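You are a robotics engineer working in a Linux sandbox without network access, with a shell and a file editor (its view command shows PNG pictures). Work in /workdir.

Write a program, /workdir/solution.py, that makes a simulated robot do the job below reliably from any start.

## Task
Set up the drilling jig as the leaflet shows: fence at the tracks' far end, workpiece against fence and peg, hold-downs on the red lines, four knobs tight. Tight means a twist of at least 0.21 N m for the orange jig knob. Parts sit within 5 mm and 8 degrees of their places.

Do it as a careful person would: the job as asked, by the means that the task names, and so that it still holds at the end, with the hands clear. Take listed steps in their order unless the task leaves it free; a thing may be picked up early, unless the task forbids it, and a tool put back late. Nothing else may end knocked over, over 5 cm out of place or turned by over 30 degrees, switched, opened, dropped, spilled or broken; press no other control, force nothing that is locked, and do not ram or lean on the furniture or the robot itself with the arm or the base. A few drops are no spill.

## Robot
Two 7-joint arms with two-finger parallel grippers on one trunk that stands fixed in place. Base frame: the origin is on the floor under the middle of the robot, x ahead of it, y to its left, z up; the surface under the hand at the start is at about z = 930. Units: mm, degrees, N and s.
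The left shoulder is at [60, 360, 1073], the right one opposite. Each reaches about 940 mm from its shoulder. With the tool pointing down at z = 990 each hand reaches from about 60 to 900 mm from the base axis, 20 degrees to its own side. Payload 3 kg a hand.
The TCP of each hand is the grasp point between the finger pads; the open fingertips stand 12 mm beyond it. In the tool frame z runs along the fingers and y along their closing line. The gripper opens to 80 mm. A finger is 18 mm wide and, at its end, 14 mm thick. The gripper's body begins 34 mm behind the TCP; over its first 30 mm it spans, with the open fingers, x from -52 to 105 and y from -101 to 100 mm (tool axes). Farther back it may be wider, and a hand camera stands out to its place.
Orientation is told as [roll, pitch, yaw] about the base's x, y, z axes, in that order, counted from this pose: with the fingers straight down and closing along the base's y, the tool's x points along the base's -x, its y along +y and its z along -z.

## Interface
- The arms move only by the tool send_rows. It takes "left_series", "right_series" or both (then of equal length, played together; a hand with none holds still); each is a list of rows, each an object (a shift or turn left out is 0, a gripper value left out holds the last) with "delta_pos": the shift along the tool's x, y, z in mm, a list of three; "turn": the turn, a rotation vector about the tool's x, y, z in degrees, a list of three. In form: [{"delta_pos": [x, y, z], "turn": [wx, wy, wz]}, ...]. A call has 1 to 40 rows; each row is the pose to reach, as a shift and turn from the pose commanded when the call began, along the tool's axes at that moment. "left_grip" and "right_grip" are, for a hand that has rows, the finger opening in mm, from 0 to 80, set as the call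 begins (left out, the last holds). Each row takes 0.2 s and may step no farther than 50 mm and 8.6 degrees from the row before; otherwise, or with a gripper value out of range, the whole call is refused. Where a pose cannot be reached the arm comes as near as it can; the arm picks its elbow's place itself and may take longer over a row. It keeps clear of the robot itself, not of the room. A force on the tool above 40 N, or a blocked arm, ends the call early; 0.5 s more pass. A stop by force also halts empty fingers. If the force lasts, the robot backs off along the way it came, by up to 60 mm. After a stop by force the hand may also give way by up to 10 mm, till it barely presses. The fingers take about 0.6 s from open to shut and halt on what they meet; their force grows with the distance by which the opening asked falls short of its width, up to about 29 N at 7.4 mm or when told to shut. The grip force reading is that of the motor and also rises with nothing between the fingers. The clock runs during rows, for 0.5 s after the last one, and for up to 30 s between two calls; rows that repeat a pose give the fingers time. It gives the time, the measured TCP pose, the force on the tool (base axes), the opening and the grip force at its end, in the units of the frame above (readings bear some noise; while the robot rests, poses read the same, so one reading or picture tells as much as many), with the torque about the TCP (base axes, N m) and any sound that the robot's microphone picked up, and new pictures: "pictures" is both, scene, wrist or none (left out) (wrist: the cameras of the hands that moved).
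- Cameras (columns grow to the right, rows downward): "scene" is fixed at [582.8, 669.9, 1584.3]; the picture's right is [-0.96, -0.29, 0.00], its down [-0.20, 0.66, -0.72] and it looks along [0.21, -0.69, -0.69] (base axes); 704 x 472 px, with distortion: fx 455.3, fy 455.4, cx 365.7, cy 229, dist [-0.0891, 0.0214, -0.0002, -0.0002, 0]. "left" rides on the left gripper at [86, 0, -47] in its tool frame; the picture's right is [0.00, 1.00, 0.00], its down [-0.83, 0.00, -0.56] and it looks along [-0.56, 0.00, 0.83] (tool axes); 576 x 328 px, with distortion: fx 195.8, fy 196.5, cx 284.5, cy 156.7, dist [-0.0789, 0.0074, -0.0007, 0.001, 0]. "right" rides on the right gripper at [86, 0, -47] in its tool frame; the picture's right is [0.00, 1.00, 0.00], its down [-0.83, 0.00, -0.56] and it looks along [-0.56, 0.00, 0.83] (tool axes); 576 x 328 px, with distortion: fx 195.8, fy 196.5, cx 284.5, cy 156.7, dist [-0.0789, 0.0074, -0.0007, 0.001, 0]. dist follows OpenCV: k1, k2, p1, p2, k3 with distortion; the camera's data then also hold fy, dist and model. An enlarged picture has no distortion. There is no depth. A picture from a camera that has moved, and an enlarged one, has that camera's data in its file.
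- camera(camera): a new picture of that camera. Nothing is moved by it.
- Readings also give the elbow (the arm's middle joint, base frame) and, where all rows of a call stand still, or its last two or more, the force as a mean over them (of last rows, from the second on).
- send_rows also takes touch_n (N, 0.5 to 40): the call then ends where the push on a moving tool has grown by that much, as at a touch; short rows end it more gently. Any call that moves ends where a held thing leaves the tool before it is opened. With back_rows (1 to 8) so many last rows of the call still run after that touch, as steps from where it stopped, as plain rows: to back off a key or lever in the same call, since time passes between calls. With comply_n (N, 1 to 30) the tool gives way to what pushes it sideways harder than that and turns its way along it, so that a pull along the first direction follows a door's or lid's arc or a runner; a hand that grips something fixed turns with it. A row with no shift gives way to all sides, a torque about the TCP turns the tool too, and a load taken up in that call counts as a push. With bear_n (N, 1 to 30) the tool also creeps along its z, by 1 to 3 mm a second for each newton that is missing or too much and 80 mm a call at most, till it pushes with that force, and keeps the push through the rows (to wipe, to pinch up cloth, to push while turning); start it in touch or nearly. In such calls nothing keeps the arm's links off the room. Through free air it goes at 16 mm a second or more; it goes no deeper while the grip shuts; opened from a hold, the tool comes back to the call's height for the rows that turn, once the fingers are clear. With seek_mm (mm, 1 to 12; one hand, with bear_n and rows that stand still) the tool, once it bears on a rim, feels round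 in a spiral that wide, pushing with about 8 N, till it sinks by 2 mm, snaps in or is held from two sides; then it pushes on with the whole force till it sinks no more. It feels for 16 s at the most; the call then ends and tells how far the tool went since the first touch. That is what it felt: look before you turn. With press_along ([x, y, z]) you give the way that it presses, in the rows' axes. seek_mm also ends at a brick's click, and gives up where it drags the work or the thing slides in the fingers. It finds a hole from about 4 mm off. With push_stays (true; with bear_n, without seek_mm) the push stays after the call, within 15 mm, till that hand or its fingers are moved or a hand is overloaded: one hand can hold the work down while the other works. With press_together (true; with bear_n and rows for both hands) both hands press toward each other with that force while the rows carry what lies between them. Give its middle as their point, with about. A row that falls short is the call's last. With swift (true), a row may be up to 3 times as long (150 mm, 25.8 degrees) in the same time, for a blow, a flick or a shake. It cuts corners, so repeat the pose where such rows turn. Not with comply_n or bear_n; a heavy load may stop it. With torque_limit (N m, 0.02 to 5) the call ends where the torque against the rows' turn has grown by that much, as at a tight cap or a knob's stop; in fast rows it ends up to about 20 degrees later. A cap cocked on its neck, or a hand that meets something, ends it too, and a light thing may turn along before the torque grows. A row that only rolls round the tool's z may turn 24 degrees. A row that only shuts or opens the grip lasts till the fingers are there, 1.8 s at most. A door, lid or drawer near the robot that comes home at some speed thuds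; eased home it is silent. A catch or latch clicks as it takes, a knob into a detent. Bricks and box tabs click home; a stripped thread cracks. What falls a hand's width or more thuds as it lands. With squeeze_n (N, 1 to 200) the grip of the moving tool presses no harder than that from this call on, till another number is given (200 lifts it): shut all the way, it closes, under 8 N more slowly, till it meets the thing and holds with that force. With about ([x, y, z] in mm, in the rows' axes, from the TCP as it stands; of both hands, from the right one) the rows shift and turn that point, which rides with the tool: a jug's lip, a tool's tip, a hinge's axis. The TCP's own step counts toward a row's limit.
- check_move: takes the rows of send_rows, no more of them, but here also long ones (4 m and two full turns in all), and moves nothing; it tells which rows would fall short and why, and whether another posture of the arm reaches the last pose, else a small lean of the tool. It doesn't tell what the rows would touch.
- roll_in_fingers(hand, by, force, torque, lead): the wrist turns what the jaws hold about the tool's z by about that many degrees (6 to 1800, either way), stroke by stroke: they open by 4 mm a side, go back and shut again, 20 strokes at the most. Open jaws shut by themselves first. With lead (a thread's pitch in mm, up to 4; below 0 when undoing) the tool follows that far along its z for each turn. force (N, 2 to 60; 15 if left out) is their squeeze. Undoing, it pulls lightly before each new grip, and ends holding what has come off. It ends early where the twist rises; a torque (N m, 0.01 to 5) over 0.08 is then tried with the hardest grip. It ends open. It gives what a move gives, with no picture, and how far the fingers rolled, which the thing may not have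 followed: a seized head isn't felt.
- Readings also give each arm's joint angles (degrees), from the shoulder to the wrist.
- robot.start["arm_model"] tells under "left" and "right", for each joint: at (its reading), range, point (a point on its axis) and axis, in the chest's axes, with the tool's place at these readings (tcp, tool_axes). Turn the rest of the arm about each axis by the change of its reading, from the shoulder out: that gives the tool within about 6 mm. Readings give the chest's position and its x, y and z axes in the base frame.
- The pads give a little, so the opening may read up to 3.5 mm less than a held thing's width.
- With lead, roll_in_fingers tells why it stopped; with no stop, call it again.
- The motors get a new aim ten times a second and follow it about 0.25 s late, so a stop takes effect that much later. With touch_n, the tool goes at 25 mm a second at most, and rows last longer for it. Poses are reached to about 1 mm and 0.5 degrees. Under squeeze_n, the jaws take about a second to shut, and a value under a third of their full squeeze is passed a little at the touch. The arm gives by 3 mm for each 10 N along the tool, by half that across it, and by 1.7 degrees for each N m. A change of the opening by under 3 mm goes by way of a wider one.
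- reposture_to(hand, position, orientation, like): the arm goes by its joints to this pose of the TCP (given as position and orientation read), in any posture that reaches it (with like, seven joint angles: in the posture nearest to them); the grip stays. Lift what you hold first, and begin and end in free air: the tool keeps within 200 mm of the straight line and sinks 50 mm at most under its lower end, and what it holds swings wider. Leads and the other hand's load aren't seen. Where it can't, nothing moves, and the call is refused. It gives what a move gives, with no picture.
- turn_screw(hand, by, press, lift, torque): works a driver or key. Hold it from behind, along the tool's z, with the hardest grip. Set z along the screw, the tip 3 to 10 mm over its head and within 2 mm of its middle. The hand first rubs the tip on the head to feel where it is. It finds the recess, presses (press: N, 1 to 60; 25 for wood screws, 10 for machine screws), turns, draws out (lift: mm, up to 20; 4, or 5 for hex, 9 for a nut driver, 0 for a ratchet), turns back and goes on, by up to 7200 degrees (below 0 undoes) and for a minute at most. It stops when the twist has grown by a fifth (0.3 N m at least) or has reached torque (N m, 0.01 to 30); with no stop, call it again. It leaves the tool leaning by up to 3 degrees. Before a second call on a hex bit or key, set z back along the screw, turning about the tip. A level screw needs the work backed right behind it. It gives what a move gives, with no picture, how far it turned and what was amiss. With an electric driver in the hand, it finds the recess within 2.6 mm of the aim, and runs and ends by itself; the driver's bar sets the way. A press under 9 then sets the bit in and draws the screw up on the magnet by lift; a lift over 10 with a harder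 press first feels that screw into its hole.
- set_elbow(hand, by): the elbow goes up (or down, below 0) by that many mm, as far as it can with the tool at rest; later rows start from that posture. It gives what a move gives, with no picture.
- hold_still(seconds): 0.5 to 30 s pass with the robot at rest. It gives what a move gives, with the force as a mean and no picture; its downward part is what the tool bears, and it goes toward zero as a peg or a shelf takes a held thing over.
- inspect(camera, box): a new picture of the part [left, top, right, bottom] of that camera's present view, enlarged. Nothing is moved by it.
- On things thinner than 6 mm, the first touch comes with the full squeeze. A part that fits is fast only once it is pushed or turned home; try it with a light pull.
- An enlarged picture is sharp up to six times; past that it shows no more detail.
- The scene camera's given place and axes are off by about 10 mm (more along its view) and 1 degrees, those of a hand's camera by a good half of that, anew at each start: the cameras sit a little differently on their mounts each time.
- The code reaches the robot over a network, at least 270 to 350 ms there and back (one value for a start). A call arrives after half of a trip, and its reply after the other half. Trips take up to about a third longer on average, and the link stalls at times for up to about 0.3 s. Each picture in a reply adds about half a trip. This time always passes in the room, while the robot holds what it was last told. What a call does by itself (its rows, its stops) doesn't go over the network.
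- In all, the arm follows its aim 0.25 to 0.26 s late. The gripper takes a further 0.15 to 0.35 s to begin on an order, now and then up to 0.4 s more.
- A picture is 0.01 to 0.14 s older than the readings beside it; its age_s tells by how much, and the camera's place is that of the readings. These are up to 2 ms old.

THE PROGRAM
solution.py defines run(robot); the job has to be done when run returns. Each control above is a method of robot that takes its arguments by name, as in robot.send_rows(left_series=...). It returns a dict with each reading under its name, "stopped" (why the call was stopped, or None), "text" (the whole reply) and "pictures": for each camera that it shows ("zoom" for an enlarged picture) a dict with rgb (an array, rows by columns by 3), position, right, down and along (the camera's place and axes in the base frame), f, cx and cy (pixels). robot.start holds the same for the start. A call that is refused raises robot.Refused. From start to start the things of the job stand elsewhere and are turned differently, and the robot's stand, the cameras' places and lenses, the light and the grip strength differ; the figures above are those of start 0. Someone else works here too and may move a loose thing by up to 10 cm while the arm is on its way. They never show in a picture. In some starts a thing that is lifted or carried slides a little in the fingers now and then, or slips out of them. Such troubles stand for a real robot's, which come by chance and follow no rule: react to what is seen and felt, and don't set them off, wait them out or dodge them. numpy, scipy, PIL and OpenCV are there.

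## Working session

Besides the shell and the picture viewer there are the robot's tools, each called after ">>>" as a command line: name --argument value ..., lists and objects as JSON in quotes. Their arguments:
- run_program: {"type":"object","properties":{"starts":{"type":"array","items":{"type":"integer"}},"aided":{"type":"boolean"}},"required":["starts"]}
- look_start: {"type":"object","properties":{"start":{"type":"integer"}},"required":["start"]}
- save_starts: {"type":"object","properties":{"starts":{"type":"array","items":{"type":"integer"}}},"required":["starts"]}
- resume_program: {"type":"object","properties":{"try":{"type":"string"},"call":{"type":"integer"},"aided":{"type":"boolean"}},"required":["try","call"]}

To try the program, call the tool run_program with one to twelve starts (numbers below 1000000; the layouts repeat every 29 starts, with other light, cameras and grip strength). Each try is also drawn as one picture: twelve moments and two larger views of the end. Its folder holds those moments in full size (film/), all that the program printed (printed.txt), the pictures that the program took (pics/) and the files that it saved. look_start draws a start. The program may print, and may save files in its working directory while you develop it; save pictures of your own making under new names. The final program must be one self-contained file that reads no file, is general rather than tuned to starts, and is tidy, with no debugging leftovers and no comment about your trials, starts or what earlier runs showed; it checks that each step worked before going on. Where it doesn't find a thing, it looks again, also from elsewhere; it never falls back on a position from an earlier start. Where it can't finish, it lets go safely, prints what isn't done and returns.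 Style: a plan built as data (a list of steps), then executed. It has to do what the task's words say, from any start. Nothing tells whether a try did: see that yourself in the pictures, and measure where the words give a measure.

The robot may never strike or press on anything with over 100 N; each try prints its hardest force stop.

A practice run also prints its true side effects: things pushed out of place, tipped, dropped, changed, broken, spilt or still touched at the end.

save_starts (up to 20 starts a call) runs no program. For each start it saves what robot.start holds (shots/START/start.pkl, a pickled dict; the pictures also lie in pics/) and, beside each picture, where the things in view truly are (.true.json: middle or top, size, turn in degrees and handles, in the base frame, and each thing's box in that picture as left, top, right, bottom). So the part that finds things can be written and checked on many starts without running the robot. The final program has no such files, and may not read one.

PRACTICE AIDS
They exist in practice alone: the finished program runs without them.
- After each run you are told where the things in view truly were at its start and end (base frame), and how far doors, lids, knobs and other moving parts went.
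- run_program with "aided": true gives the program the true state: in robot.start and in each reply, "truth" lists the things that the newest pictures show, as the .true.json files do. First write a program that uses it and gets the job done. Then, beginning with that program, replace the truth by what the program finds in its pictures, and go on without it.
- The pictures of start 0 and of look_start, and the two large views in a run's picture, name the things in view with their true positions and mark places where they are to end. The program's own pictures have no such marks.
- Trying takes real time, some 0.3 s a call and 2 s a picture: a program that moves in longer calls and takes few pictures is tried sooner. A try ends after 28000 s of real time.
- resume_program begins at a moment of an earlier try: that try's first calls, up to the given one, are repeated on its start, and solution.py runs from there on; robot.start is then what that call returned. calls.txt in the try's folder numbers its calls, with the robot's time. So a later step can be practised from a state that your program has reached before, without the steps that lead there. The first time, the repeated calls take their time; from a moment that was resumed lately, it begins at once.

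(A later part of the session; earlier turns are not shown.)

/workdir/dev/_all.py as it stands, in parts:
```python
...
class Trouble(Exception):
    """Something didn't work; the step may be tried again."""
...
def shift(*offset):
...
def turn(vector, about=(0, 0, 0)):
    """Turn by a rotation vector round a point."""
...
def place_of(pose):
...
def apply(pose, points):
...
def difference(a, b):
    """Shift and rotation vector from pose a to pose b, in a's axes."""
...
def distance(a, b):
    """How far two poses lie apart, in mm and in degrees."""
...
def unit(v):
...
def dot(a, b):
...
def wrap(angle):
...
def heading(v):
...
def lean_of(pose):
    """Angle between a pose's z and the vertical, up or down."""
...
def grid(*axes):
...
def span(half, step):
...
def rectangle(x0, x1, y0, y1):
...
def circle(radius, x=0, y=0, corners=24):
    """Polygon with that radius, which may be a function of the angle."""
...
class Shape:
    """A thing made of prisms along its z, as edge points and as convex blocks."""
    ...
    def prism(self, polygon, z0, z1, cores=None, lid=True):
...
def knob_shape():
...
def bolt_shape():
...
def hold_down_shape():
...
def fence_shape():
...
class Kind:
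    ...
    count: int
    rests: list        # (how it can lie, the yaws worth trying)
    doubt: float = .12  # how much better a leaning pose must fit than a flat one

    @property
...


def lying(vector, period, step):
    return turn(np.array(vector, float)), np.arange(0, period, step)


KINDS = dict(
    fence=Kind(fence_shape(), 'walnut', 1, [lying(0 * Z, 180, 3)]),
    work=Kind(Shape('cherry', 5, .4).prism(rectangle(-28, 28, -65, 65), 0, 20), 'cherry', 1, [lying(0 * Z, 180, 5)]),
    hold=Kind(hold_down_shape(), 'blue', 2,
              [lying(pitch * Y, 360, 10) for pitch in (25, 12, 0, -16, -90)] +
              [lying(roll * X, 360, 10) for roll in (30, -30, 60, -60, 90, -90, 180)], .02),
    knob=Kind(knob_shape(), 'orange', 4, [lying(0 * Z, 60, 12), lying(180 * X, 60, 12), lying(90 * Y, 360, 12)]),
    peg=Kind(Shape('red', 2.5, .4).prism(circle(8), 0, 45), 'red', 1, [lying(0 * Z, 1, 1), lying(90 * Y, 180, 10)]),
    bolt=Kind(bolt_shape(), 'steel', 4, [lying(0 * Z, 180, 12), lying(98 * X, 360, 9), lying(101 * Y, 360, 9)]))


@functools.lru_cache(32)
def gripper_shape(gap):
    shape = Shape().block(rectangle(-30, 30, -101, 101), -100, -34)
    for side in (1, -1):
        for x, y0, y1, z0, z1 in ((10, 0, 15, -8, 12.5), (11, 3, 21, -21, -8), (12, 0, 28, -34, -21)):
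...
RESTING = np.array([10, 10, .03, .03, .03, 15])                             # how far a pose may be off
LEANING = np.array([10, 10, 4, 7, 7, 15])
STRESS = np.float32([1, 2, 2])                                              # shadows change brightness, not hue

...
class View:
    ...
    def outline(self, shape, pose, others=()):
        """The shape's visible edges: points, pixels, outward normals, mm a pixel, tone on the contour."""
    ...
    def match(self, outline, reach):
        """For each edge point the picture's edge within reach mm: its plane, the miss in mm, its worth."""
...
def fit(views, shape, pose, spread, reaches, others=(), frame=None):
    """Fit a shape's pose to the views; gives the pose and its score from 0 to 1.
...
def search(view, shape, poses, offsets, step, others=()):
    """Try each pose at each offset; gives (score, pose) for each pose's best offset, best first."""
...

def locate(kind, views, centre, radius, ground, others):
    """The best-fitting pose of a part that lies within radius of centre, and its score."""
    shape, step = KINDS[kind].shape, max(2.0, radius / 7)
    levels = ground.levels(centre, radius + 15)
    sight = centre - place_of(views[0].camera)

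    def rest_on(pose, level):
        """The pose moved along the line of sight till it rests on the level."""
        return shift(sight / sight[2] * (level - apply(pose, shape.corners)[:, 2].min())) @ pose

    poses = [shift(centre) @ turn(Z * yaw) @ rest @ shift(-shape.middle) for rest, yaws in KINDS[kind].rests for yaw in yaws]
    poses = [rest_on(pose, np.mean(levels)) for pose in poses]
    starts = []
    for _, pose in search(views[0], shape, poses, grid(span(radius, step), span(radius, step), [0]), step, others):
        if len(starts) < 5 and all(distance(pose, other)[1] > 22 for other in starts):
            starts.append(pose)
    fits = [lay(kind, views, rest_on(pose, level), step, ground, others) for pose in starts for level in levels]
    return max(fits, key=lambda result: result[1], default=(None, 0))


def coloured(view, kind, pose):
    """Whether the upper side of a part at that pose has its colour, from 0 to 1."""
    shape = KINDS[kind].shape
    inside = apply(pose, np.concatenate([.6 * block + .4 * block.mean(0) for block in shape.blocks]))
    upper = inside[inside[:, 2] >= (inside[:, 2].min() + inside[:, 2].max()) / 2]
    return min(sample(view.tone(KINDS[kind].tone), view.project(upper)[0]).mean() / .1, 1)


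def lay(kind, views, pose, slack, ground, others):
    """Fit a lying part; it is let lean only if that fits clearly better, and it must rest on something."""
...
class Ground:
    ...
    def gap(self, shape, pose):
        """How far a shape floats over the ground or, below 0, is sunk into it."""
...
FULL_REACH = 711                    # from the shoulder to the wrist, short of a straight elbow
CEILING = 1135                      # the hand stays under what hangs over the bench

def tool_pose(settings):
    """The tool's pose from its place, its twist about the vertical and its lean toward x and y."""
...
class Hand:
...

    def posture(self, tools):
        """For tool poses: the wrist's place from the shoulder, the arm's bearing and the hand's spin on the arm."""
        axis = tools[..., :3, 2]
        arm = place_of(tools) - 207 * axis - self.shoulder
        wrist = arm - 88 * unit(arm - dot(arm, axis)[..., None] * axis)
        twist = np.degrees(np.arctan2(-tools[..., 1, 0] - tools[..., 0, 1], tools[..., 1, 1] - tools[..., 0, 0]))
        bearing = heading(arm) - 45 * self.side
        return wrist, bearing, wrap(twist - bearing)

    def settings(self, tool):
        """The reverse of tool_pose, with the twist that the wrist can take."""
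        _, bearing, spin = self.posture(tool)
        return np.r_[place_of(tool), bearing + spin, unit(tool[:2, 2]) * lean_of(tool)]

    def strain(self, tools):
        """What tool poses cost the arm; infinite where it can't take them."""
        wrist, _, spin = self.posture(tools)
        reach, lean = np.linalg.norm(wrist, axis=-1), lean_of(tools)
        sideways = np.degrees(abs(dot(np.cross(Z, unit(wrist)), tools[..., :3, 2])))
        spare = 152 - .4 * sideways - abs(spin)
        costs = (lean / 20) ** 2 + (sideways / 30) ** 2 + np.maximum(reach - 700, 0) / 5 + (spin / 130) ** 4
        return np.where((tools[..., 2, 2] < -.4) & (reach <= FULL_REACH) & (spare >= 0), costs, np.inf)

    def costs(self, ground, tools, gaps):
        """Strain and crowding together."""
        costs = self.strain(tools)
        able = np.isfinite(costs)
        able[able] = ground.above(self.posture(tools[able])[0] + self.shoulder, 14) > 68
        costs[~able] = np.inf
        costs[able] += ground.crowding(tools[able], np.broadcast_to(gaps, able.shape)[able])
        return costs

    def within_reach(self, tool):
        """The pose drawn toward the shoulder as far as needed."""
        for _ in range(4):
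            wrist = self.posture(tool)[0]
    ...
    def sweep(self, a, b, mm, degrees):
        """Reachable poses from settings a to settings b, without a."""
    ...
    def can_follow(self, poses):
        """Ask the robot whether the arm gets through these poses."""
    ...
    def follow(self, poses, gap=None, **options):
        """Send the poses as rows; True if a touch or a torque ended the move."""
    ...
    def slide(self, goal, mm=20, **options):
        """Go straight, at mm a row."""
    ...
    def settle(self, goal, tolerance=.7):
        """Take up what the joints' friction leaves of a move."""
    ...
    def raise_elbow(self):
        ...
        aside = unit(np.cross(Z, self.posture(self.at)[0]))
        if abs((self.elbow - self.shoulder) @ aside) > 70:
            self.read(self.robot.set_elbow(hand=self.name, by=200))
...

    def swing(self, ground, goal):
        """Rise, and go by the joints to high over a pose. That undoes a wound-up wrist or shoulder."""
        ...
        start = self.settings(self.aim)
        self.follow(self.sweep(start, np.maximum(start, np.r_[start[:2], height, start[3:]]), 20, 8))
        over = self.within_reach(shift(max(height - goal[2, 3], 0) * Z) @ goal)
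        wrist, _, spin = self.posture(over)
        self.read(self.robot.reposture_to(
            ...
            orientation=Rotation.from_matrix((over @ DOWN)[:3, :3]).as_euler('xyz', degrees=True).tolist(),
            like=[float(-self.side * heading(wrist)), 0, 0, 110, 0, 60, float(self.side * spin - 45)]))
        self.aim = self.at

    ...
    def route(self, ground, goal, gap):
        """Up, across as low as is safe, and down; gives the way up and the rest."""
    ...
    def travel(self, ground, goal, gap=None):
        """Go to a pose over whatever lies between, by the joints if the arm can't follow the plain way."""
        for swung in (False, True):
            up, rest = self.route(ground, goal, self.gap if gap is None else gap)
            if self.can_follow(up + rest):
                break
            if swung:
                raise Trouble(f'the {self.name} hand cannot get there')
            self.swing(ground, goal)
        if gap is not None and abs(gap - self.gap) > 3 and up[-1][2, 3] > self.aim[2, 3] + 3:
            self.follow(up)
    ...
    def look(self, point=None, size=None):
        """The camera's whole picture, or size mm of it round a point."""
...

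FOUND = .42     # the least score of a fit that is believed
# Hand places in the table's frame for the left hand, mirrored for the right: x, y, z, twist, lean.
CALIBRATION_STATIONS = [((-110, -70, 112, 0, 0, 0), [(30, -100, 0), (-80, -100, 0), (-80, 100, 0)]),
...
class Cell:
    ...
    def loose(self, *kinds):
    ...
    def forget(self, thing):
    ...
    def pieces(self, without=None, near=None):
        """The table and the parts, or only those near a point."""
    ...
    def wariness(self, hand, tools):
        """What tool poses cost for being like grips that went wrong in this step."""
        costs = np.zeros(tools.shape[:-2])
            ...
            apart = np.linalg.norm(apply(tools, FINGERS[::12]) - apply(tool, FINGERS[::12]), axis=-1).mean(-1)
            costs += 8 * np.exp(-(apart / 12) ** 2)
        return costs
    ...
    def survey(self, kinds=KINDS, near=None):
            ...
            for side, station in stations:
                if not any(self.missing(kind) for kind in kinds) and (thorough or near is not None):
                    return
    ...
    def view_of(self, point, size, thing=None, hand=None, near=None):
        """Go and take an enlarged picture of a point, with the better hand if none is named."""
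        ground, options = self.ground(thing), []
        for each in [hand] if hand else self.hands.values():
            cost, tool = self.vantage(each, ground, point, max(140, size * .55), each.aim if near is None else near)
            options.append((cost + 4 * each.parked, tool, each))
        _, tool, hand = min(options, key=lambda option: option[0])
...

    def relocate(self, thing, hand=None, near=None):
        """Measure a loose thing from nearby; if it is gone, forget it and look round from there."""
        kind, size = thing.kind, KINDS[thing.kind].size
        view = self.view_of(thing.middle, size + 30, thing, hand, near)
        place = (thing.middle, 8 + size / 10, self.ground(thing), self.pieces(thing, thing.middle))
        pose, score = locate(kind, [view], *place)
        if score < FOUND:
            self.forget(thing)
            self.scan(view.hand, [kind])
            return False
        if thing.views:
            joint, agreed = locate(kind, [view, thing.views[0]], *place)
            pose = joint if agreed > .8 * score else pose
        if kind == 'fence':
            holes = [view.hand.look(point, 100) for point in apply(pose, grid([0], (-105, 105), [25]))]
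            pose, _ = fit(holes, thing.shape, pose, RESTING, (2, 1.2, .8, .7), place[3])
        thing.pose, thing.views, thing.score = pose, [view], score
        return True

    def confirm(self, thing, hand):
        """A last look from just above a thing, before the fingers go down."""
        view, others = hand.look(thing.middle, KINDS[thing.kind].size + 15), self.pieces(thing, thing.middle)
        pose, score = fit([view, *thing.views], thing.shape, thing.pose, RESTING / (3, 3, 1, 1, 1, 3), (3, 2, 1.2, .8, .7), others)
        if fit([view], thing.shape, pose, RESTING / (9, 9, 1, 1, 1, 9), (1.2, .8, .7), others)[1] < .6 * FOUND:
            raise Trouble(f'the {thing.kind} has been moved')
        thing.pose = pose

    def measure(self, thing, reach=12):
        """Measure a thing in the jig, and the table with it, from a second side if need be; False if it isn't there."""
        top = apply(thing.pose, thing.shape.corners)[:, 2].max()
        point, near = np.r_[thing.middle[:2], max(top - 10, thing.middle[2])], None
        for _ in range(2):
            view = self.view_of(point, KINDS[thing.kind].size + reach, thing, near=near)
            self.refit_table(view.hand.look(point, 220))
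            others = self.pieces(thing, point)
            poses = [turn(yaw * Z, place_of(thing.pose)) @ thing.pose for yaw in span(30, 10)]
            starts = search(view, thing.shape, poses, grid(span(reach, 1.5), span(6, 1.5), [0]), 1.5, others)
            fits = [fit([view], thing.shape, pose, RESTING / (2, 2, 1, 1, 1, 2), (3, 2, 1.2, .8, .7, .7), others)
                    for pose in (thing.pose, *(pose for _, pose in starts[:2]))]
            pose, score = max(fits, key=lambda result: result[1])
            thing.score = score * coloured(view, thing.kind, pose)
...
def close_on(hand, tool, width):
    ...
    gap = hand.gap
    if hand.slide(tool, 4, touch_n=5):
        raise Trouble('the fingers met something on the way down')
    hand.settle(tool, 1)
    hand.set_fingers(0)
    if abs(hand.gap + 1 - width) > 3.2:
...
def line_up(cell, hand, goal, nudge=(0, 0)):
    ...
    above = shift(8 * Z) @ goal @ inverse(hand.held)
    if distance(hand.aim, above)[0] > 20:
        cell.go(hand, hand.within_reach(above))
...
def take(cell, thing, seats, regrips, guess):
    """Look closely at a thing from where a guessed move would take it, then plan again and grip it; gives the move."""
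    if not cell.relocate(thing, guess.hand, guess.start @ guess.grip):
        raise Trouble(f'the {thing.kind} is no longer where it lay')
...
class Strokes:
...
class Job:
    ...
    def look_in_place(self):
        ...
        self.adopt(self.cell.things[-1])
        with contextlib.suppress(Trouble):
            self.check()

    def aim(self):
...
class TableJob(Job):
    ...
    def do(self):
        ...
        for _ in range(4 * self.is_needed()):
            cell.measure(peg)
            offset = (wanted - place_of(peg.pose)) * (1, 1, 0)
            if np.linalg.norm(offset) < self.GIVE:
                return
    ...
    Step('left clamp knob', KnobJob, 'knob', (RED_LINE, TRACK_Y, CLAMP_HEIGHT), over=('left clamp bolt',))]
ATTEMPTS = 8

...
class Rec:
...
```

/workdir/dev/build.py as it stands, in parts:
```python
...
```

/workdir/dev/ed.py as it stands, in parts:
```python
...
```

```bash
cd /workdir/dev; cat > p2.py <<'E'
from ed import *
# ---- hand
cut(E,"    def posture(self, tools):","    def costs(self, ground",'''    def posture(self, tools):
        """For tool poses, with the elbow up: the wrist's place from the shoulder and its roll, bend and spin."""
        axis = tools[..., :3, 2]
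        wrist = arm = place_of(tools) - 207 * axis - self.shoulder
        for _ in range(2):
            reach, aside = np.linalg.norm(wrist, axis=-1, keepdims=True), unit(np.cross(Z, wrist))
            dip = np.arccos(np.clip((reach ** 2 + FOREARM ** 2 - UPPER_ARM ** 2) / (2 * FOREARM * reach), -1, 1)) + CRANK
            forearm = np.cos(dip) * unit(wrist) + np.sin(dip) * np.cross(aside, unit(wrist))
            out = unit(forearm - dot(forearm, axis)[..., None] * axis)
            wrist = arm - 88 * out
        roll, bend, spin = np.degrees([np.arctan2(dot(axis, aside), dot(axis, np.cross(aside, forearm))),
                                       np.arccos(np.clip(dot(forearm, axis), -1, 1)),
                                       np.arctan2(-dot(out, tools[..., :3, 1]), -dot(out, tools[..., :3, 0]))])
        return wrist, roll, bend, wrap(spin + 45 * self.side)

    def settings(self, tool):
        """The reverse of tool_pose, with the twist that the wrist can take."""
        wrist, _, _, spin = self.posture(tool)
        near = heading(wrist) - 45 * self.side + spin
        twist = np.degrees(np.arctan2(-tool[1, 0] - tool[0, 1], tool[1, 1] - tool[0, 0]))
        return np.r_[place_of(tool), near + wrap(twist - near), unit(tool[:2, 2]) * lean_of(tool)]

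    def strain(self, tools):
        """What tool poses cost the arm; infinite where it can't take them, or would meet the other, parked one."""
        costs, down = np.full(tools.shape[:-2], np.inf), tools[..., 2, 2] < -.4
        tools = tools[down]
        wrist, roll, bend, spin = self.posture(tools)
        reach, other = np.linalg.norm(wrist, axis=-1), place_of(self.rest)[:2] * (1, -1)
        apart = np.linalg.norm(np.array([place_of(tools), wrist + self.shoulder])[..., :2] - other, axis=-1).min(0)
        able = (reach <= FULL_REACH) & (bend > 22) & (abs(roll) < 110) & (abs(spin) < 153 - .15 * abs(roll)) & (apart > 290)
        costs[down] = np.where(able, (lean_of(tools) / 20) ** 2 + (roll / 40) ** 2 + (35 / np.maximum(bend, 1)) ** 4
                               + (spin / 130) ** 4 + np.maximum(reach - 700, 0) / 5, np.inf)
        return costs

''')
sub(E,"CEILING = 1135  ","UPPER_ARM, FOREARM = 327, 393\nCRANK = np.radians(12.1)            # the forearm's axis points so far under the line from elbow to wrist\nCEILING = 1135  ")
sub(E,"@ aside) > 70:","@ aside) > 55:")
sub(E,'''        self.follow(self.sweep(start, np.maximum(start, np.r_[start[:2], height, start[3:]]), 20, 8))
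''','''        with contextlib.suppress(Trouble):
            self.follow(self.sweep(start, np.maximum(start, np.r_[start[:2], height, start[3:]]), 20, 8))
''')
sub(E,"        wrist, _, spin = self.posture(over)","        wrist, roll, bend, spin = self.posture(over)")
sub(E,"like=[float(-self.side * heading(wrist)), 0, 0, 110, 0, 60, float(self.side * spin - 45)]))",
      "like=np.r_[-self.side * heading(wrist), 0, 0, 110, -self.side * roll, bend, self.side * spin - 45].tolist()))")
sub(E,'''        for swung in (False, True):
            up, rest = self.route(ground, goal, self.gap if gap is None else gap)
            if self.can_follow(up + rest):
                break
            if swung:
                raise Trouble(f'the {self.name} hand cannot get there')
            self.swing(ground, goal)
''','''        for detour in (goal, tool_pose(self.settings(self.aim) * (1, 1, 1, 0, 0, 0)), goal, None):
            up, rest = self.route(ground, goal, self.gap if gap is None else gap)
            if self.can_follow(up + rest):
                break
            if detour is None:
                raise Trouble(f'the {self.name} hand cannot get there')
            with contextlib.suppress(self.robot.Refused):
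                self.swing(ground, detour)
''')
# ---- parts
sub(B,'''    rests: list        # (how it can lie, the yaws worth trying)
''','''    rests: list         # (how it can lie, the yaws worth trying)
    leanings: list      # the same for when it has fallen against something
''')
sub(B,'''def lying(vector, period, step):
    return turn(np.array(vector, float)), np.arange(0, period, step)
''','''def lying(axis, angles, period, step):
    return [(turn(angle * axis), np.arange(0, period, step)) for angle in angles]
''')
cut(B,"KINDS = dict(","@functools.lru_cache(32)",'''KINDS = dict(
    fence=Kind(fence_shape(), 'walnut', 1, lying(X, [0], 180, 3), lying(Y, (20, 40, 65), 360, 3) + lying(X, (7, 14), 360, 3)),
    work=Kind(Shape('cherry', 5, .4).prism(rectangle(-28, 28, -65, 65), 0, 20), 'cherry', 1, lying(X, [0], 180, 5),
              lying(Y, (20, 40, 65), 360, 5) + lying(X, (12, 25), 360, 5)),
    hold=Kind(hold_down_shape(), 'blue', 2,
              lying(Y, (25, 12, 0, -16, -90), 360, 10) + lying(X, (30, -30, 60, -60, 90, -90, 180), 360, 10),
              lying(Y, (50, -50, 90), 360, 10) + lying(X, (135, -135), 360, 10), .02),
    knob=Kind(knob_shape(), 'orange', 4, lying(Y, (0, 180), 60, 12) + lying(Y, (56, 90), 360, 12), lying(Y, (25, 125, 155), 360, 12)),
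    peg=Kind(Shape('red', 2.5, .4).prism(circle(8), 0, 45), 'red', 1, lying(Y, [0], 1, 1) + lying(Y, [90], 180, 10),
             lying(Y, (35, 65), 360, 10)),
    bolt=Kind(bolt_shape(), 'steel', 4, lying(X, [0], 180, 12) + lying(X, [98], 360, 9) + lying(Y, [101], 360, 9),
              lying(X, (30, 65, 130), 360, 9)))


''')
# ---- vision
cut(C,"def locate(kind","def coloured(",'''def locate(kind, views, centre, radius, ground, others):
    """The best-fitting pose of a part that lies within radius of centre, and its score."""
    shape, step = KINDS[kind].shape, max(2.0, radius / 7)
    levels = ground.levels(centre, radius + 15)
    sight = centre - place_of(views[0].camera)

    def rest_on(pose, level):
        """The pose moved along the line of sight till it rests on the level."""
        return shift(sight / sight[2] * (level - apply(pose, shape.corners)[:, 2].min())) @ pose

    def best_of(rests):
        poses = [shift(centre) @ turn(Z * yaw) @ rest @ shift(-shape.middle) for rest, yaws in rests for yaw in yaws]
        poses, starts = [rest_on(pose, np.mean(levels)) for pose in poses], []
        for _, pose in search(views[0], shape, poses, grid(span(radius, step), span(radius, step), [0]), step, others):
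            if len(starts) < 5 and all(distance(pose, other)[1] > 22 for other in starts):
                starts.append(pose)
        fits = [lay(kind, views, rest_on(pose, level), step, ground, others) for pose in starts for level in levels]
        return max(fits, key=lambda result: result[1], default=(None, 0))

    pose, score = best_of(KINDS[kind].rests)
    if FOUND / 3 < score < SURE and len(views) == 1:
        leaning, odds = best_of(KINDS[kind].leanings)
        if odds > max(score, FOUND) + .07:
            return leaning, odds
    return pose, score


''')
sub(C,"STRESS = np.float32([1, 2, 2])  ","FOUND, SURE = .42, .6                                                       # scores of a fit that is believed, or trusted\nSTRESS = np.float32([1, 2, 2])  ")
sub(F,"FOUND = .42     # the least score of a fit that is believed\n","")
# ---- cell
sub(F,'''            costs += 8 * np.exp(-(apart / 12) ** 2)''','''            costs += 3 + 8 * np.exp(-(apart / 12) ** 2)''')
sub(F,'''"""What tool poses cost for being like grips that went wrong in this step."""''','''"""What tool poses cost for being like grips that went wrong in this step, or by the same hand."""''')
sub(F,"and (thorough or near is not None):","and (thorough or near is not None or not kinds):")
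sub(F,'''with the better hand if none is named."""''','''with the named hand if it can."""''')
sub(F,"        for each in [hand] if hand else self.hands.values():","        for each in self.hands.values():")
sub(F,"options.append((cost + 4 * each.parked, tool, each))","options.append((cost + 4 * each.parked - 20 * (each is hand), tool, each))")
cut(F,"    def relocate(self","    def measure(self",'''    def relocate(self, thing, hand=None, near=None):
        """Measure a loose thing from nearby, and again if it has moved; if it is gone, forget it and look round."""
        kind, size = thing.kind, KINDS[thing.kind].size
        for _ in range(3):
            before = thing.middle
            view = self.view_of(before, size + 30, thing, hand, near)
            place = (before, 8 + size / 10, self.ground(thing), self.pieces(thing, before))
            pose, score = locate(kind, [view], *place)
            if score < FOUND:
                self.forget(thing)
                self.scan(view.hand, [kind])
                return False
            if thing.views:
                joint, agreed = locate(kind, [view, thing.views[0]], *place)
                pose = joint if agreed > .8 * score else pose
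            if kind == 'fence':
                pose = self.find_ends(view, pose, place[3])
            thing.pose, thing.views, thing.score = pose, [view], score
            if np.linalg.norm(thing.middle - before) < 8:
                break
            thing.views = []
        return True

    def find_ends(self, view, pose, others):
        """The fence's long edges don't tell where it lies along them; its ends and holes do."""
        shape = KINDS['fence'].shape
        _, pose = search(view, shape, [pose], np.outer(span(120, 3), pose[:3, 1]), 3, others)[0]
        ends = [view.hand.look(point, 100) for point in apply(pose, grid([0], (-105, 105), [25]))]
        return fit(ends, shape, pose, RESTING, (4, 3, 2, 1.2, .8, .7), others)[0]

    def confirm(self, thing, hand):
        """A last look from just above a thing, before the fingers go down."""
        view, others = hand.look(thing.middle, KINDS[thing.kind].size + 15), self.pieces(thing, thing.middle)
        (pose, _), (_, score) = (fit(views, thing.shape, thing.pose, RESTING / (3, 3, 1, 1, 1, 3), (4, 3, 2, 1.2, .8, .7), others)
                                 for views in ([view, *thing.views], [view]))
        if score < .7 * FOUND:
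            raise Trouble(f'the {thing.kind} has been moved')
        thing.pose = pose @ turn(-difference(thing.pose, pose)[5] * (thing.kind == 'peg') * Z)

''')
# ---- skills
sub(H,'''    if hand.slide(tool, 4, touch_n=5):
        raise Trouble('the fingers met something on the way down')
    hand.settle(tool, 1)
''','''    if not hand.slide(tool, 4, touch_n=5):
        hand.settle(tool, 1)
    elif distance(hand.at, tool)[0] > 3.2:
        raise Trouble('the fingers met something on the way down')
''')
sub(H,"    if distance(hand.aim, above)[0] > 20:","    if (distance(hand.aim, above) > (20, 12)).any():")
sub(H,'''    if not cell.relocate(thing, guess.hand, guess.start @ guess.grip):''','''    cell.last_grip = guess.hand, guess.start @ guess.grip
    if not cell.relocate(thing, *cell.last_grip):''')
sub(I,'''            cell.measure(peg)
''','''            cell.measure(peg)
            peg.pose = shift(place_of(peg.pose)) @ turn(heading(self.way) * Z)
''')
sub(J,"ATTEMPTS = 8","ATTEMPTS = 10")
E
python3 p2.py && cd .. && python3 dev/build.py steps && cd dev && (timeout 550 python3 t14.py 023_start74 023_start85 023_start78 023_start81 > /tmp/a.txt 2>&1 &) ; cd /workdir/dev; timeout 550 python3 t14.py 023_start64 023_start73 023_start72 023_start83 2>&1 | tail -20; sleep 20; cat /tmp/a.txt
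```

```text
2230 lines
023_start64 52 pe:l1 L10>10|bo:l0,push(176 h0 l L15)|bo:l4 L20>20,push(176 h0 l L18)|fe:l5 L20>20|kn:r2 L10>10,turn r120 L20|kn:r13 stage(T0),l0,turn l240|bo:l7 L30>30,push(110 h0 l)|bo:l58 L1>1 stage(T101),r40 L61>40 stage(T0),l0,push(110 h0 l L10)|wo:r6,push(34 h0 l),push(3 h90 r)|ho:l2 L6>10|ho:r8 L12>0|kn:r0,turn r240|kn:r7 L30>30,turn l240
023_start73 65 pe:l33 L50>40 stage(T0),l0|bo:r0,push(176 h-0 l)|bo:l0,push(176 h-0 l L18)|fe:l5 L20>20|kn:r2 L10>10,turn r120 L20|kn:r13 stage(T0),l0,turn l240|bo:l0,push(110 h-0 l)|bo:l1,push(110 h-0 l L10)|wo:r6,push(34 h-0 l),push(3 h90 r)|ho:r17 L14>14 stage(T16),l3 L6>10|ho:r69 stage(T90),r56 L30>60 stage(T90),l21 L50>40|kn:r1,turn r240|kn:r17 stage(T0),l0,turn l240
023_start72 61 pe:l1 L10>10|bo:r0,push(176 h0 l)|bo:l0,push(176 h0 l L18)|fe:l5 L20>20|kn:r2 L10>10,turn r120 L20|kn:r13 stage(T0),l0,turn l240|bo:l0,push(110 h0 l)|bo:l61 L2>2 stage(T98),r43 L38>60 stage(T0),r0,push(110 h0 l L10)|wo:r4,push(34 h0 l),push(3 h90 r)|ho:r24 L40>24 stage(T16),l2 L6>10|ho:r2 L6>0|kn:r0,turn r240|kn:r37 L30>60 stage(T0),l0,turn l240
023_start83 54 clear: ASIDE bolt r7 L30>30|pe:l1 L10>10|bo:l0,push(175 h0 l)|bo:l0,push(176 h0 l L18)|fe:l5 L10>10|kn:r2 L10>10,turn r120 L20|kn:l12 L30>30,turn l240|bo:r0,push(110 h0 l)|bo:l1 L10>10,push(110 h0 l L10)|wo:r4,push(34 h0 l),push(3 h90 r)|ho:r15 L4>6 stage(T16),l2 L6>10|ho:r4 L6>10|kn:r0,turn r240|kn:r93 stage(T180),r74 L60>30 stage(T90),r38 L50>40 stage(T0),l0,turn l240
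023_start74 45 pe:l1 L10>10|bo:l1,push(176 h0 l L10)|bo:l0,push(176 h0 r L20)|table: l1|fe:l3 L10>10|kn:r6 L30>30,turn r60 L20|kn:l11 L30>30,turn l240|table: l8|bo:l7 L30>30,push(110 h0 l)|bo:l48 L51>50 stage(T0),l0,push(110 h0 l L10)|wo:l2 L10>10,push(34 h0 l),push(3 h90 r L18)|ho:r20 L16>16 stage(T16),l2 L6>10|ho:r3 L6>10|kn:r2 L10>10,turn r120 L20|kn:r13 L10>10 stage(T0),l0,turn l240
023_start85 46 clear: ASIDE bolt l18 L40>40|pe:l1 L10>10|bo:r0,push(175 h-0 l L10)|bo:l0,push(176 h-0 r L10)|table: l1 L10>10|fe:l10 L20>20|kn:r2 L10>10,turn r120 L20|kn:r17 stage(T0),l1 L10>10,turn l120 L10|table: l9 L10>10|bo:l0,push(110 h-0 l)|bo:l52 L51>50 stage(T0),l0,push(110 h-0 r)|wo:r6,push(34 h-0 l L10),push(3 h90 r L10)|ho:r15 L6>6 stage(T16),l2 L6>10|ho:r68 L30>60 stage(T90),r37 stage(T90),l24 L50>40|kn:r0,turn r240|kn:r37 L50>40 stage(T0),l1,turn l240
023_start78 36 clear: ASIDE bolt l8 L30>30|pe:l3 L20>20|bo:l0,push(175 h-0 l L10)|bo:l0,push(176 h-0 r)|fe:r3 L10>10|kn:r0,turn r240|kn:r9 L30>30,turn l120 L20|bo:l0,push(110 h-0 l)|bo:l0,push(110 h-0 l L18)|wo:r4,push(34 h-0 l),push(3 h90 r)|ho:r6 L6>10|ho:r3 L6>10|kn:r0,turn r240|kn:r1 L10>10,turn l240
023_start81 69 pe:l33 L50>40 stage(T0),l0|bo:r61 L2>2 stage(T98),l43 L38>60 stage(T0),r0,push(176 h-0 l)|bo:l0,push(176 h-0 r)|fe:r8 L20>20|kn:r1 L10>10,turn r240|kn:r13 stage(T0),l1 L10>10,turn l120 L10|bo:l3 L20>20,push(110 h-0 l)|bo:l61 L2>2 stage(T98),l43 L38>60 stage(T0),l0,push(110 h-0 l L10)|wo:r4,push(34 h-0 l),push(3 h90 r)|ho:r14 L4>4 stage(T16),l2 L6>10|ho:r2 L6>10|kn:r0,turn r240|kn:r3 L20>20,turn l240
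```

```bash
cd /workdir/dev; cat t25.py | head -40; cat > k5.py <<'E'
from rp import *
import time
def tr(r,kind,near):
    ts=[t for t in r.truth if NM.get(t['name'])==kind]; return min(ts,key=lambda t:np.linalg.norm(near-np.array(t['centre'])))
ims=[]
for name,state,kind,ns,near in (('023_start80','state16','knob',(857,863),(818,-194,956)),('023_start80','state16','knob',(902,922),(683,87,992)),('023_start85','state6','fence',(280,291,323),(835,180,970))):
    r,cell=use(name,state); r.quiet=True
    thing=min(cell.loose(kind),key=lambda t:np.linalg.norm(t.middle-near))
    for n in ns:
        v=r.view(n,cell); c=np.array(near,float)+(4,-3,0); t0=time.time(); oth=cell.pieces(thing,c)
        p,s=locate(kind,[v],c,8+KINDS[kind].size/10,cell.ground(thing),oth); print(n,round(s,2),err(kind,p),round(time.time()-t0,1))
        ims.append(draw(v,[(KINDS[kind].shape,p)],1,oth,str(n)))
r,cell=use('023_start85','state6'); r.quiet=True; f=cell.loose('fence')[0]; v=r.view(264,cell); oth=cell.pieces(f,f.middle)
p,s=locate('fence',[v],f.middle,8+28.6,cell.ground(f),oth); print(s,err('fence',p))
s,p=search(v,f.shape,[p],np.outer(span(120,3),p[:3,1]),3,oth)[0]; print(s,err('fence',p)); ims.append(draw(v,[(f.shape,p)],1,oth,'264'))
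mont(ims,3,k=.8)
E
python3 k5.py
```

```text
"""survey vs truth"""
import rp,sys
from rp import *
import truth as TR
for nm in sys.argv[1:]:
    r,cell=use(nm,'state0'); T=TR.truth(int(nm.split('start')[1])%29); o=[]; worst=0
    for t in T:
        k=NM.get(t['name'])
        if not k or k=='table': continue
        c=[x for x in cell.things if x.kind==k]
        if not c: o.append(f'MISSING {k}'); continue
        x=min(c,key=lambda x:np.linalg.norm(x.middle-t['centre'])); d=np.linalg.norm(x.middle-t['centre']); tl=np.degrees(np.arccos(np.clip(x.pose[2,2],-1,1)))
        worst=max(worst,d)
        if d>3.5 or abs(tl-t['tilt'])>8 or x.score<.5: o.append(f"{k} d{d:.0f} T{tl:.0f}/{t['tilt']} s{x.score:.2f}")
    print(nm,len(cell.things),f'worst {worst:.1f}',*o,sep=' | ')
857 0.85 [ 817.4 -192.9  956.1] yaw 97.2 tilt 56.0 ERR [-0.6  0.1  0.1] true yaw 169.0 tilt 56 0.6
863 0.9 [ 817.3 -194.   956.1] yaw 97.0 tilt 56.0 ERR [-0.7 -1.   0.1] true yaw 169.0 tilt 56 0.5
902 0.67 [682.9  87.6 992.4] yaw -179.5 tilt 56.0 ERR [-0.1  0.6  0.4] true yaw -107.0 tilt 56 0.6
922 0.91 [682.6  87.8 992.4] yaw -179.4 tilt 56.0 ERR [-0.4  0.8  0.4] true yaw -107.0 tilt 56 0.5
280 0.53 [836.9 178.  964.1] yaw 86.2 tilt 1.4 ERR [ 1.9 -2.  -5.9] true yaw -4.0 tilt 41 3.8
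291 0.52 [836.8 177.6 971.8] yaw 86.2 tilt 21.0 ERR [ 1.8 -2.4  1.8] true yaw -4.0 tilt 41 3.4
323 0.53 [836.8 177.3 963.7] yaw 86.3 tilt 0.8 ERR [ 1.8 -2.7 -6.3] true yaw -4.0 tilt 41 3.8
0.5130798868972536 [800.7 177.2 958. ] yaw 90.0 tilt 0.0 ERR [-35.3   0.2   0. ] true yaw 0.0 tilt 0
0.8208821394821658 [836.7 177.2 958. ] yaw 90.0 tilt 0.0 ERR [0.7 0.2 0. ] true yaw 0.0 tilt 0
```

```bash
cd /workdir/dev; cat > k6.py <<'E'
from rp import *
r,cell=use('023_start85','state6'); r.quiet=True; f=cell.loose('fence')[0]; ims=[]
for n in (280,291):
    v=r.view(n,cell); c=np.array([835,180,970.]); oth=cell.pieces(f,c); g=cell.ground(f); print(g.levels(c,50))
    for roll in (41,-41,131,-131):
        p=shift(c)@turn(86*Z)@turn(roll*Y)@shift(-f.shape.middle)
        q,s=fit([v],f.shape,p,LEANING,(8,6,4,3,2,1.2,.8,.7),oth); print(n,roll,round(s,2),err('fence',q),'gap',round(g.gap(f.shape,q),1),'low',apply(q,f.shape.corners)[:,2].min().round(1), 'share', v.outline(f.shape,q,oth).share, coloured(v,'fence',q))
        if abs(roll)==41: ims.append(draw(v,[(f.shape,q)],1,oth,f'{n} {roll}'))
mont(ims,2)
E
python3 k6.py
```

```text
[941.9]
280 41 0.82 [835.5 180.1 971.5] yaw 86.2 tilt 41.5 ERR [0.5 0.1 1.5] true yaw -4.0 tilt 41 gap 0 low 942.7 share 0.9057591623036649 1
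280 -41 0.67 [839.3 181.7 976.2] yaw 86.3 tilt 27.1 ERR [4.3 1.7 6.2] true yaw -4.0 tilt 41 gap 0.9 low 950.2 share 0.8795811518324608 1
280 131 0.36 [840.6 182.2 971.5] yaw -95.7 tilt 138.2 ERR [5.6 2.2 1.5] true yaw -4.0 tilt 41 gap -1.3 low 939.8 share 0.8952879581151832 1
280 -131 0.82 [835.5 180.1 971.5] yaw -93.8 tilt 138.3 ERR [0.5 0.1 1.5] true yaw -4.0 tilt 41 gap 0 low 942.7 share 0.9057591623036649 1
[941.9]
291 41 0.77 [835.1 179.6 971.9] yaw 85.9 tilt 40.6 ERR [ 0.1 -0.4  1.9] true yaw -4.0 tilt 41 gap 0 low 942.1 share 0.8900523560209425 1
291 -41 0.61 [835.2 178.2 970.6] yaw 86.8 tilt 39.6 ERR [ 0.2 -1.8  0.6] true yaw -4.0 tilt 41 gap -0.5 low 941.0 share 0.8848167539267016 1
291 131 0.61 [834.7 177.8 971.7] yaw -93.1 tilt 137.0 ERR [-0.3 -2.2  1.7] true yaw -4.0 tilt 41 gap 0 low 941.6 share 0.8848167539267016 1
291 -131 0.78 [835.1 179.6 971.9] yaw -94.1 tilt 139.2 ERR [ 0.1 -0.4  1.9] true yaw -4.0 tilt 41 gap 0 low 942.1 share 0.8900523560209425 1
```

View /workdir/pics/a.png

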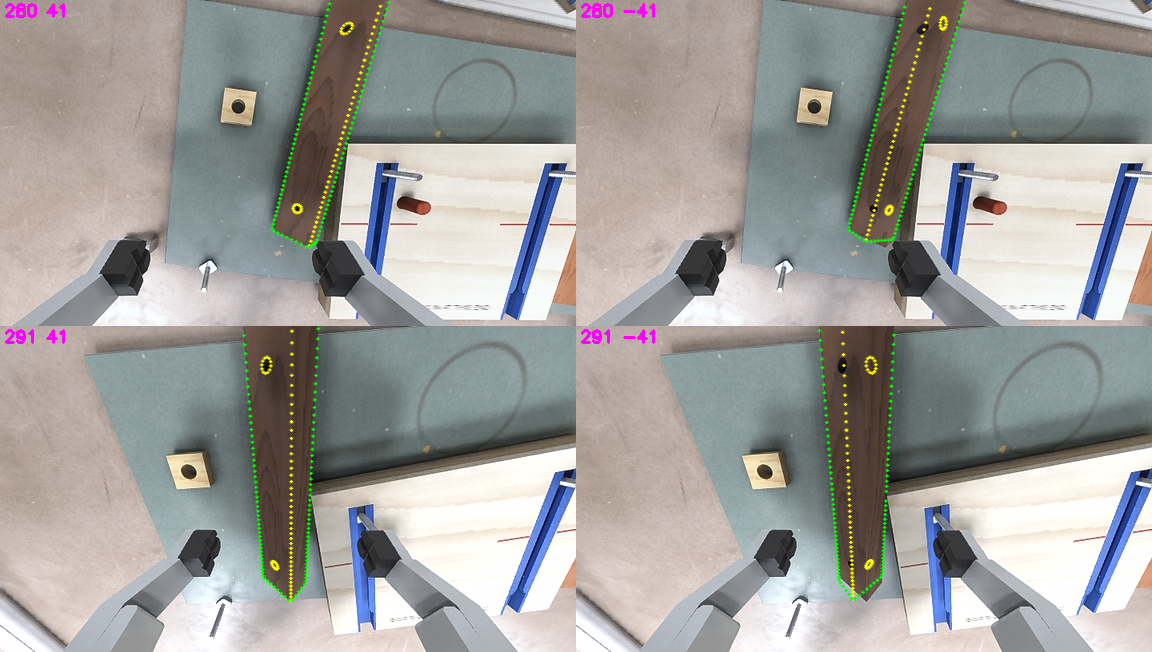

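```bash
cd /workdir/dev; python3 - <<'E'
from ed import *
sub(C,"    def best_of(rests):","    def best_of(rests, tries, apart):")
sub(C,"if len(starts) < 5 and all(distance(pose, other)[1] > 22 for other in starts):","if len(starts) < tries and all(distance(pose, other)[1] > apart for other in starts):")
sub(C,"best_of(KINDS[kind].rests)","best_of(KINDS[kind].rests, 5, 22)")
sub(C,"best_of(KINDS[kind].leanings)","best_of(KINDS[kind].leanings, 12, 15)")
E
python3 k5.py | tail -5
cat > k7.py <<'E'
"""re-run every logged single-view locate of the survey that was a false candidate or doubtful"""
import re,time
from rp import *
import rp
for nm in sys.argv[1:]:
    r=use(nm); r.quiet=True
    _,cell=use(nm,'state0'); r=rp.R; r.quiet=True; n0=r.n; out=[]
    for l in open(r.dir+'/log.txt'):
        m=re.match(r'\[(\d+) \d+s\] locate (\w+) \[(\d+)\] ([-\d.]+) \[(.*?)\] yaw (\S+) tilt (\S+) ERR \[(.*?)\]',l)
        if m and int(m[1])<=n0 and .14<float(m[4])<.6:
            v=r.view(int(m[3]),cell); kind=m[2]; c=np.array(m[5].split(),float); e=np.linalg.norm(np.array(m[8].split(),float))
            me=min(cell.things,key=lambda t:np.linalg.norm(t.middle-c)); me=me if np.linalg.norm(me.middle-c)<12 and me.kind==kind else None
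            p,s=locate(kind,[v],c,10+KINDS[kind].size/5,cell.ground(me),cell.pieces(me,c))
            if s>FOUND and abs(s-float(m[4]))>.04: out.append(f"{m[1]} {kind} {m[4]}(e{e:.0f})>{s:.2f} T{m[7]}>{lean_of(p):.0f}")
    print(nm,out,flush=True)
E
(timeout 500 python3 k7.py 023_start59 023_start64 023_start72 023_start73 023_start74 023_start77 > /tmp/a.txt 2>&1 &); timeout 500 python3 k7.py 023_start78 023_start80 023_start81 023_start83 023_start84 023_start85; sleep 10; cat /tmp/a.txt
```

```text
280 0.64 [844.7 178.9 970.2] yaw 86.2 tilt 40.0 ERR [ 9.7 -1.1  0.2] true yaw -4.0 tilt 41 5.1
291 0.62 [846.3 177.4 970.2] yaw -93.6 tilt 40.0 ERR [11.3 -2.6  0.2] true yaw -4.0 tilt 41 4.8
323 0.66 [844.8 178.5 970.2] yaw 86.3 tilt 40.0 ERR [ 9.8 -1.5  0.2] true yaw -4.0 tilt 41 5.2
0.5130798868972536 [800.7 177.2 958. ] yaw 90.0 tilt 0.0 ERR [-35.3   0.2   0. ] true yaw 0.0 tilt 0
0.8208821394821658 [836.7 177.2 958. ] yaw 90.0 tilt 0.0 ERR [0.7 0.2 0. ] true yaw 0.0 tilt 0
023_start78 ['71 hold 0.50(e22)>0.77 T15.4>14']
023_start80 []
023_start81 []
023_start83 []
023_start84 []
023_start85 []
023_start59 ['61 hold 0.48(e2)>0.43 T17.3>90']
023_start64 ['86 bolt 0.47(e2)>0.53 T101.0>79']
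023_start72 []
023_start73 []
```

```bash
cd /workdir && wc -l src/*.py && cat dev/build.py && cat dev/tails/steps.py && cat dev/sm.sh && ls runs | tail -20
```

```text
   187 src/a_geometry.py
   108 src/b_parts.py
   311 src/c_vision.py
   104 src/d_room.py
   231 src/e_hand.py
   304 src/f_cell.py
   152 src/g_plan.py
   234 src/h_skills.py
   387 src/i_jobs.py
    97 src/j_run.py
  2115 total
import sys,glob
s=''.join(open(f).read() for f in sorted(glob.glob('/workdir/src/[a-z]_*.py')))
if len(sys.argv)>1:
    s+=open('/workdir/dev/hooks.py').read()+'\n'+open(f'/workdir/dev/tails/{sys.argv[1]}.py').read()
    for kv in sys.argv[2:]: s+='\n'+kv+'\n'
compile(s,'solution.py','exec'); open('/workdir/solution.py','w').write(s); print(len(s.splitlines()),'lines')
FROM, FIRST, LAST, STATE = None, 0, 17, None
def run(robot):
    global R
    R = Rec(robot); done = []
    try:
        if FROM:
            cell, R.n = restore(R, f'/workdir/runs/{FROM}/state{FIRST if STATE is None else STATE}.pkl')
        else:
            cell = Cell(R); persist(cell, 'calibration', cell.calibrate_cameras); persist(cell, 'survey', cell.survey); dump(cell, 'state0.pkl')
        for k in range(FIRST, LAST):
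            R.say('=== STEP', k, PLAN[k].name)
            persist(cell, PLAN[k].name, PLAN[k].job(cell, PLAN[k]).do); dump(cell, f'state{k+1}.pkl'); done.append((k + 1, R.n))
        park(cell)
    except Exception:
        R.say(traceback.format_exc()); print(traceback.format_exc()[-250:])
    R.say('DONE', done); print(done[-1:], round(time.time()-R.t0))
#!/bin/bash
# summary of runs: step times and troubles
for r in "$@"; do for d in /workdir/runs/${r}*; do echo "== $(basename $d)"; grep -aE "STEP|TROUBLE|REFUSED|Error|DONE" $d/log.txt | sed -E 's/\[([0-9]+) ([0-9]+)s\] === STEP ([0-9]+).*/S\3@\1:\2/; s/ DONE.*/ END/; s/TROUBLE/!/; s/\(left hand\)|\(right hand\)//; s/; the commanded.*//; s/\(the readings.*//' | cut -c1-130 | tr '\n' ' '; echo; done; done
022_start37
022_start39
022_start42
022_start44
022_start45
022_start49
022_start51
022_start56
023_start59
023_start64
023_start72
023_start73
023_start74
023_start77
023_start78
023_start80
023_start81
023_start83
023_start84
023_start85
```

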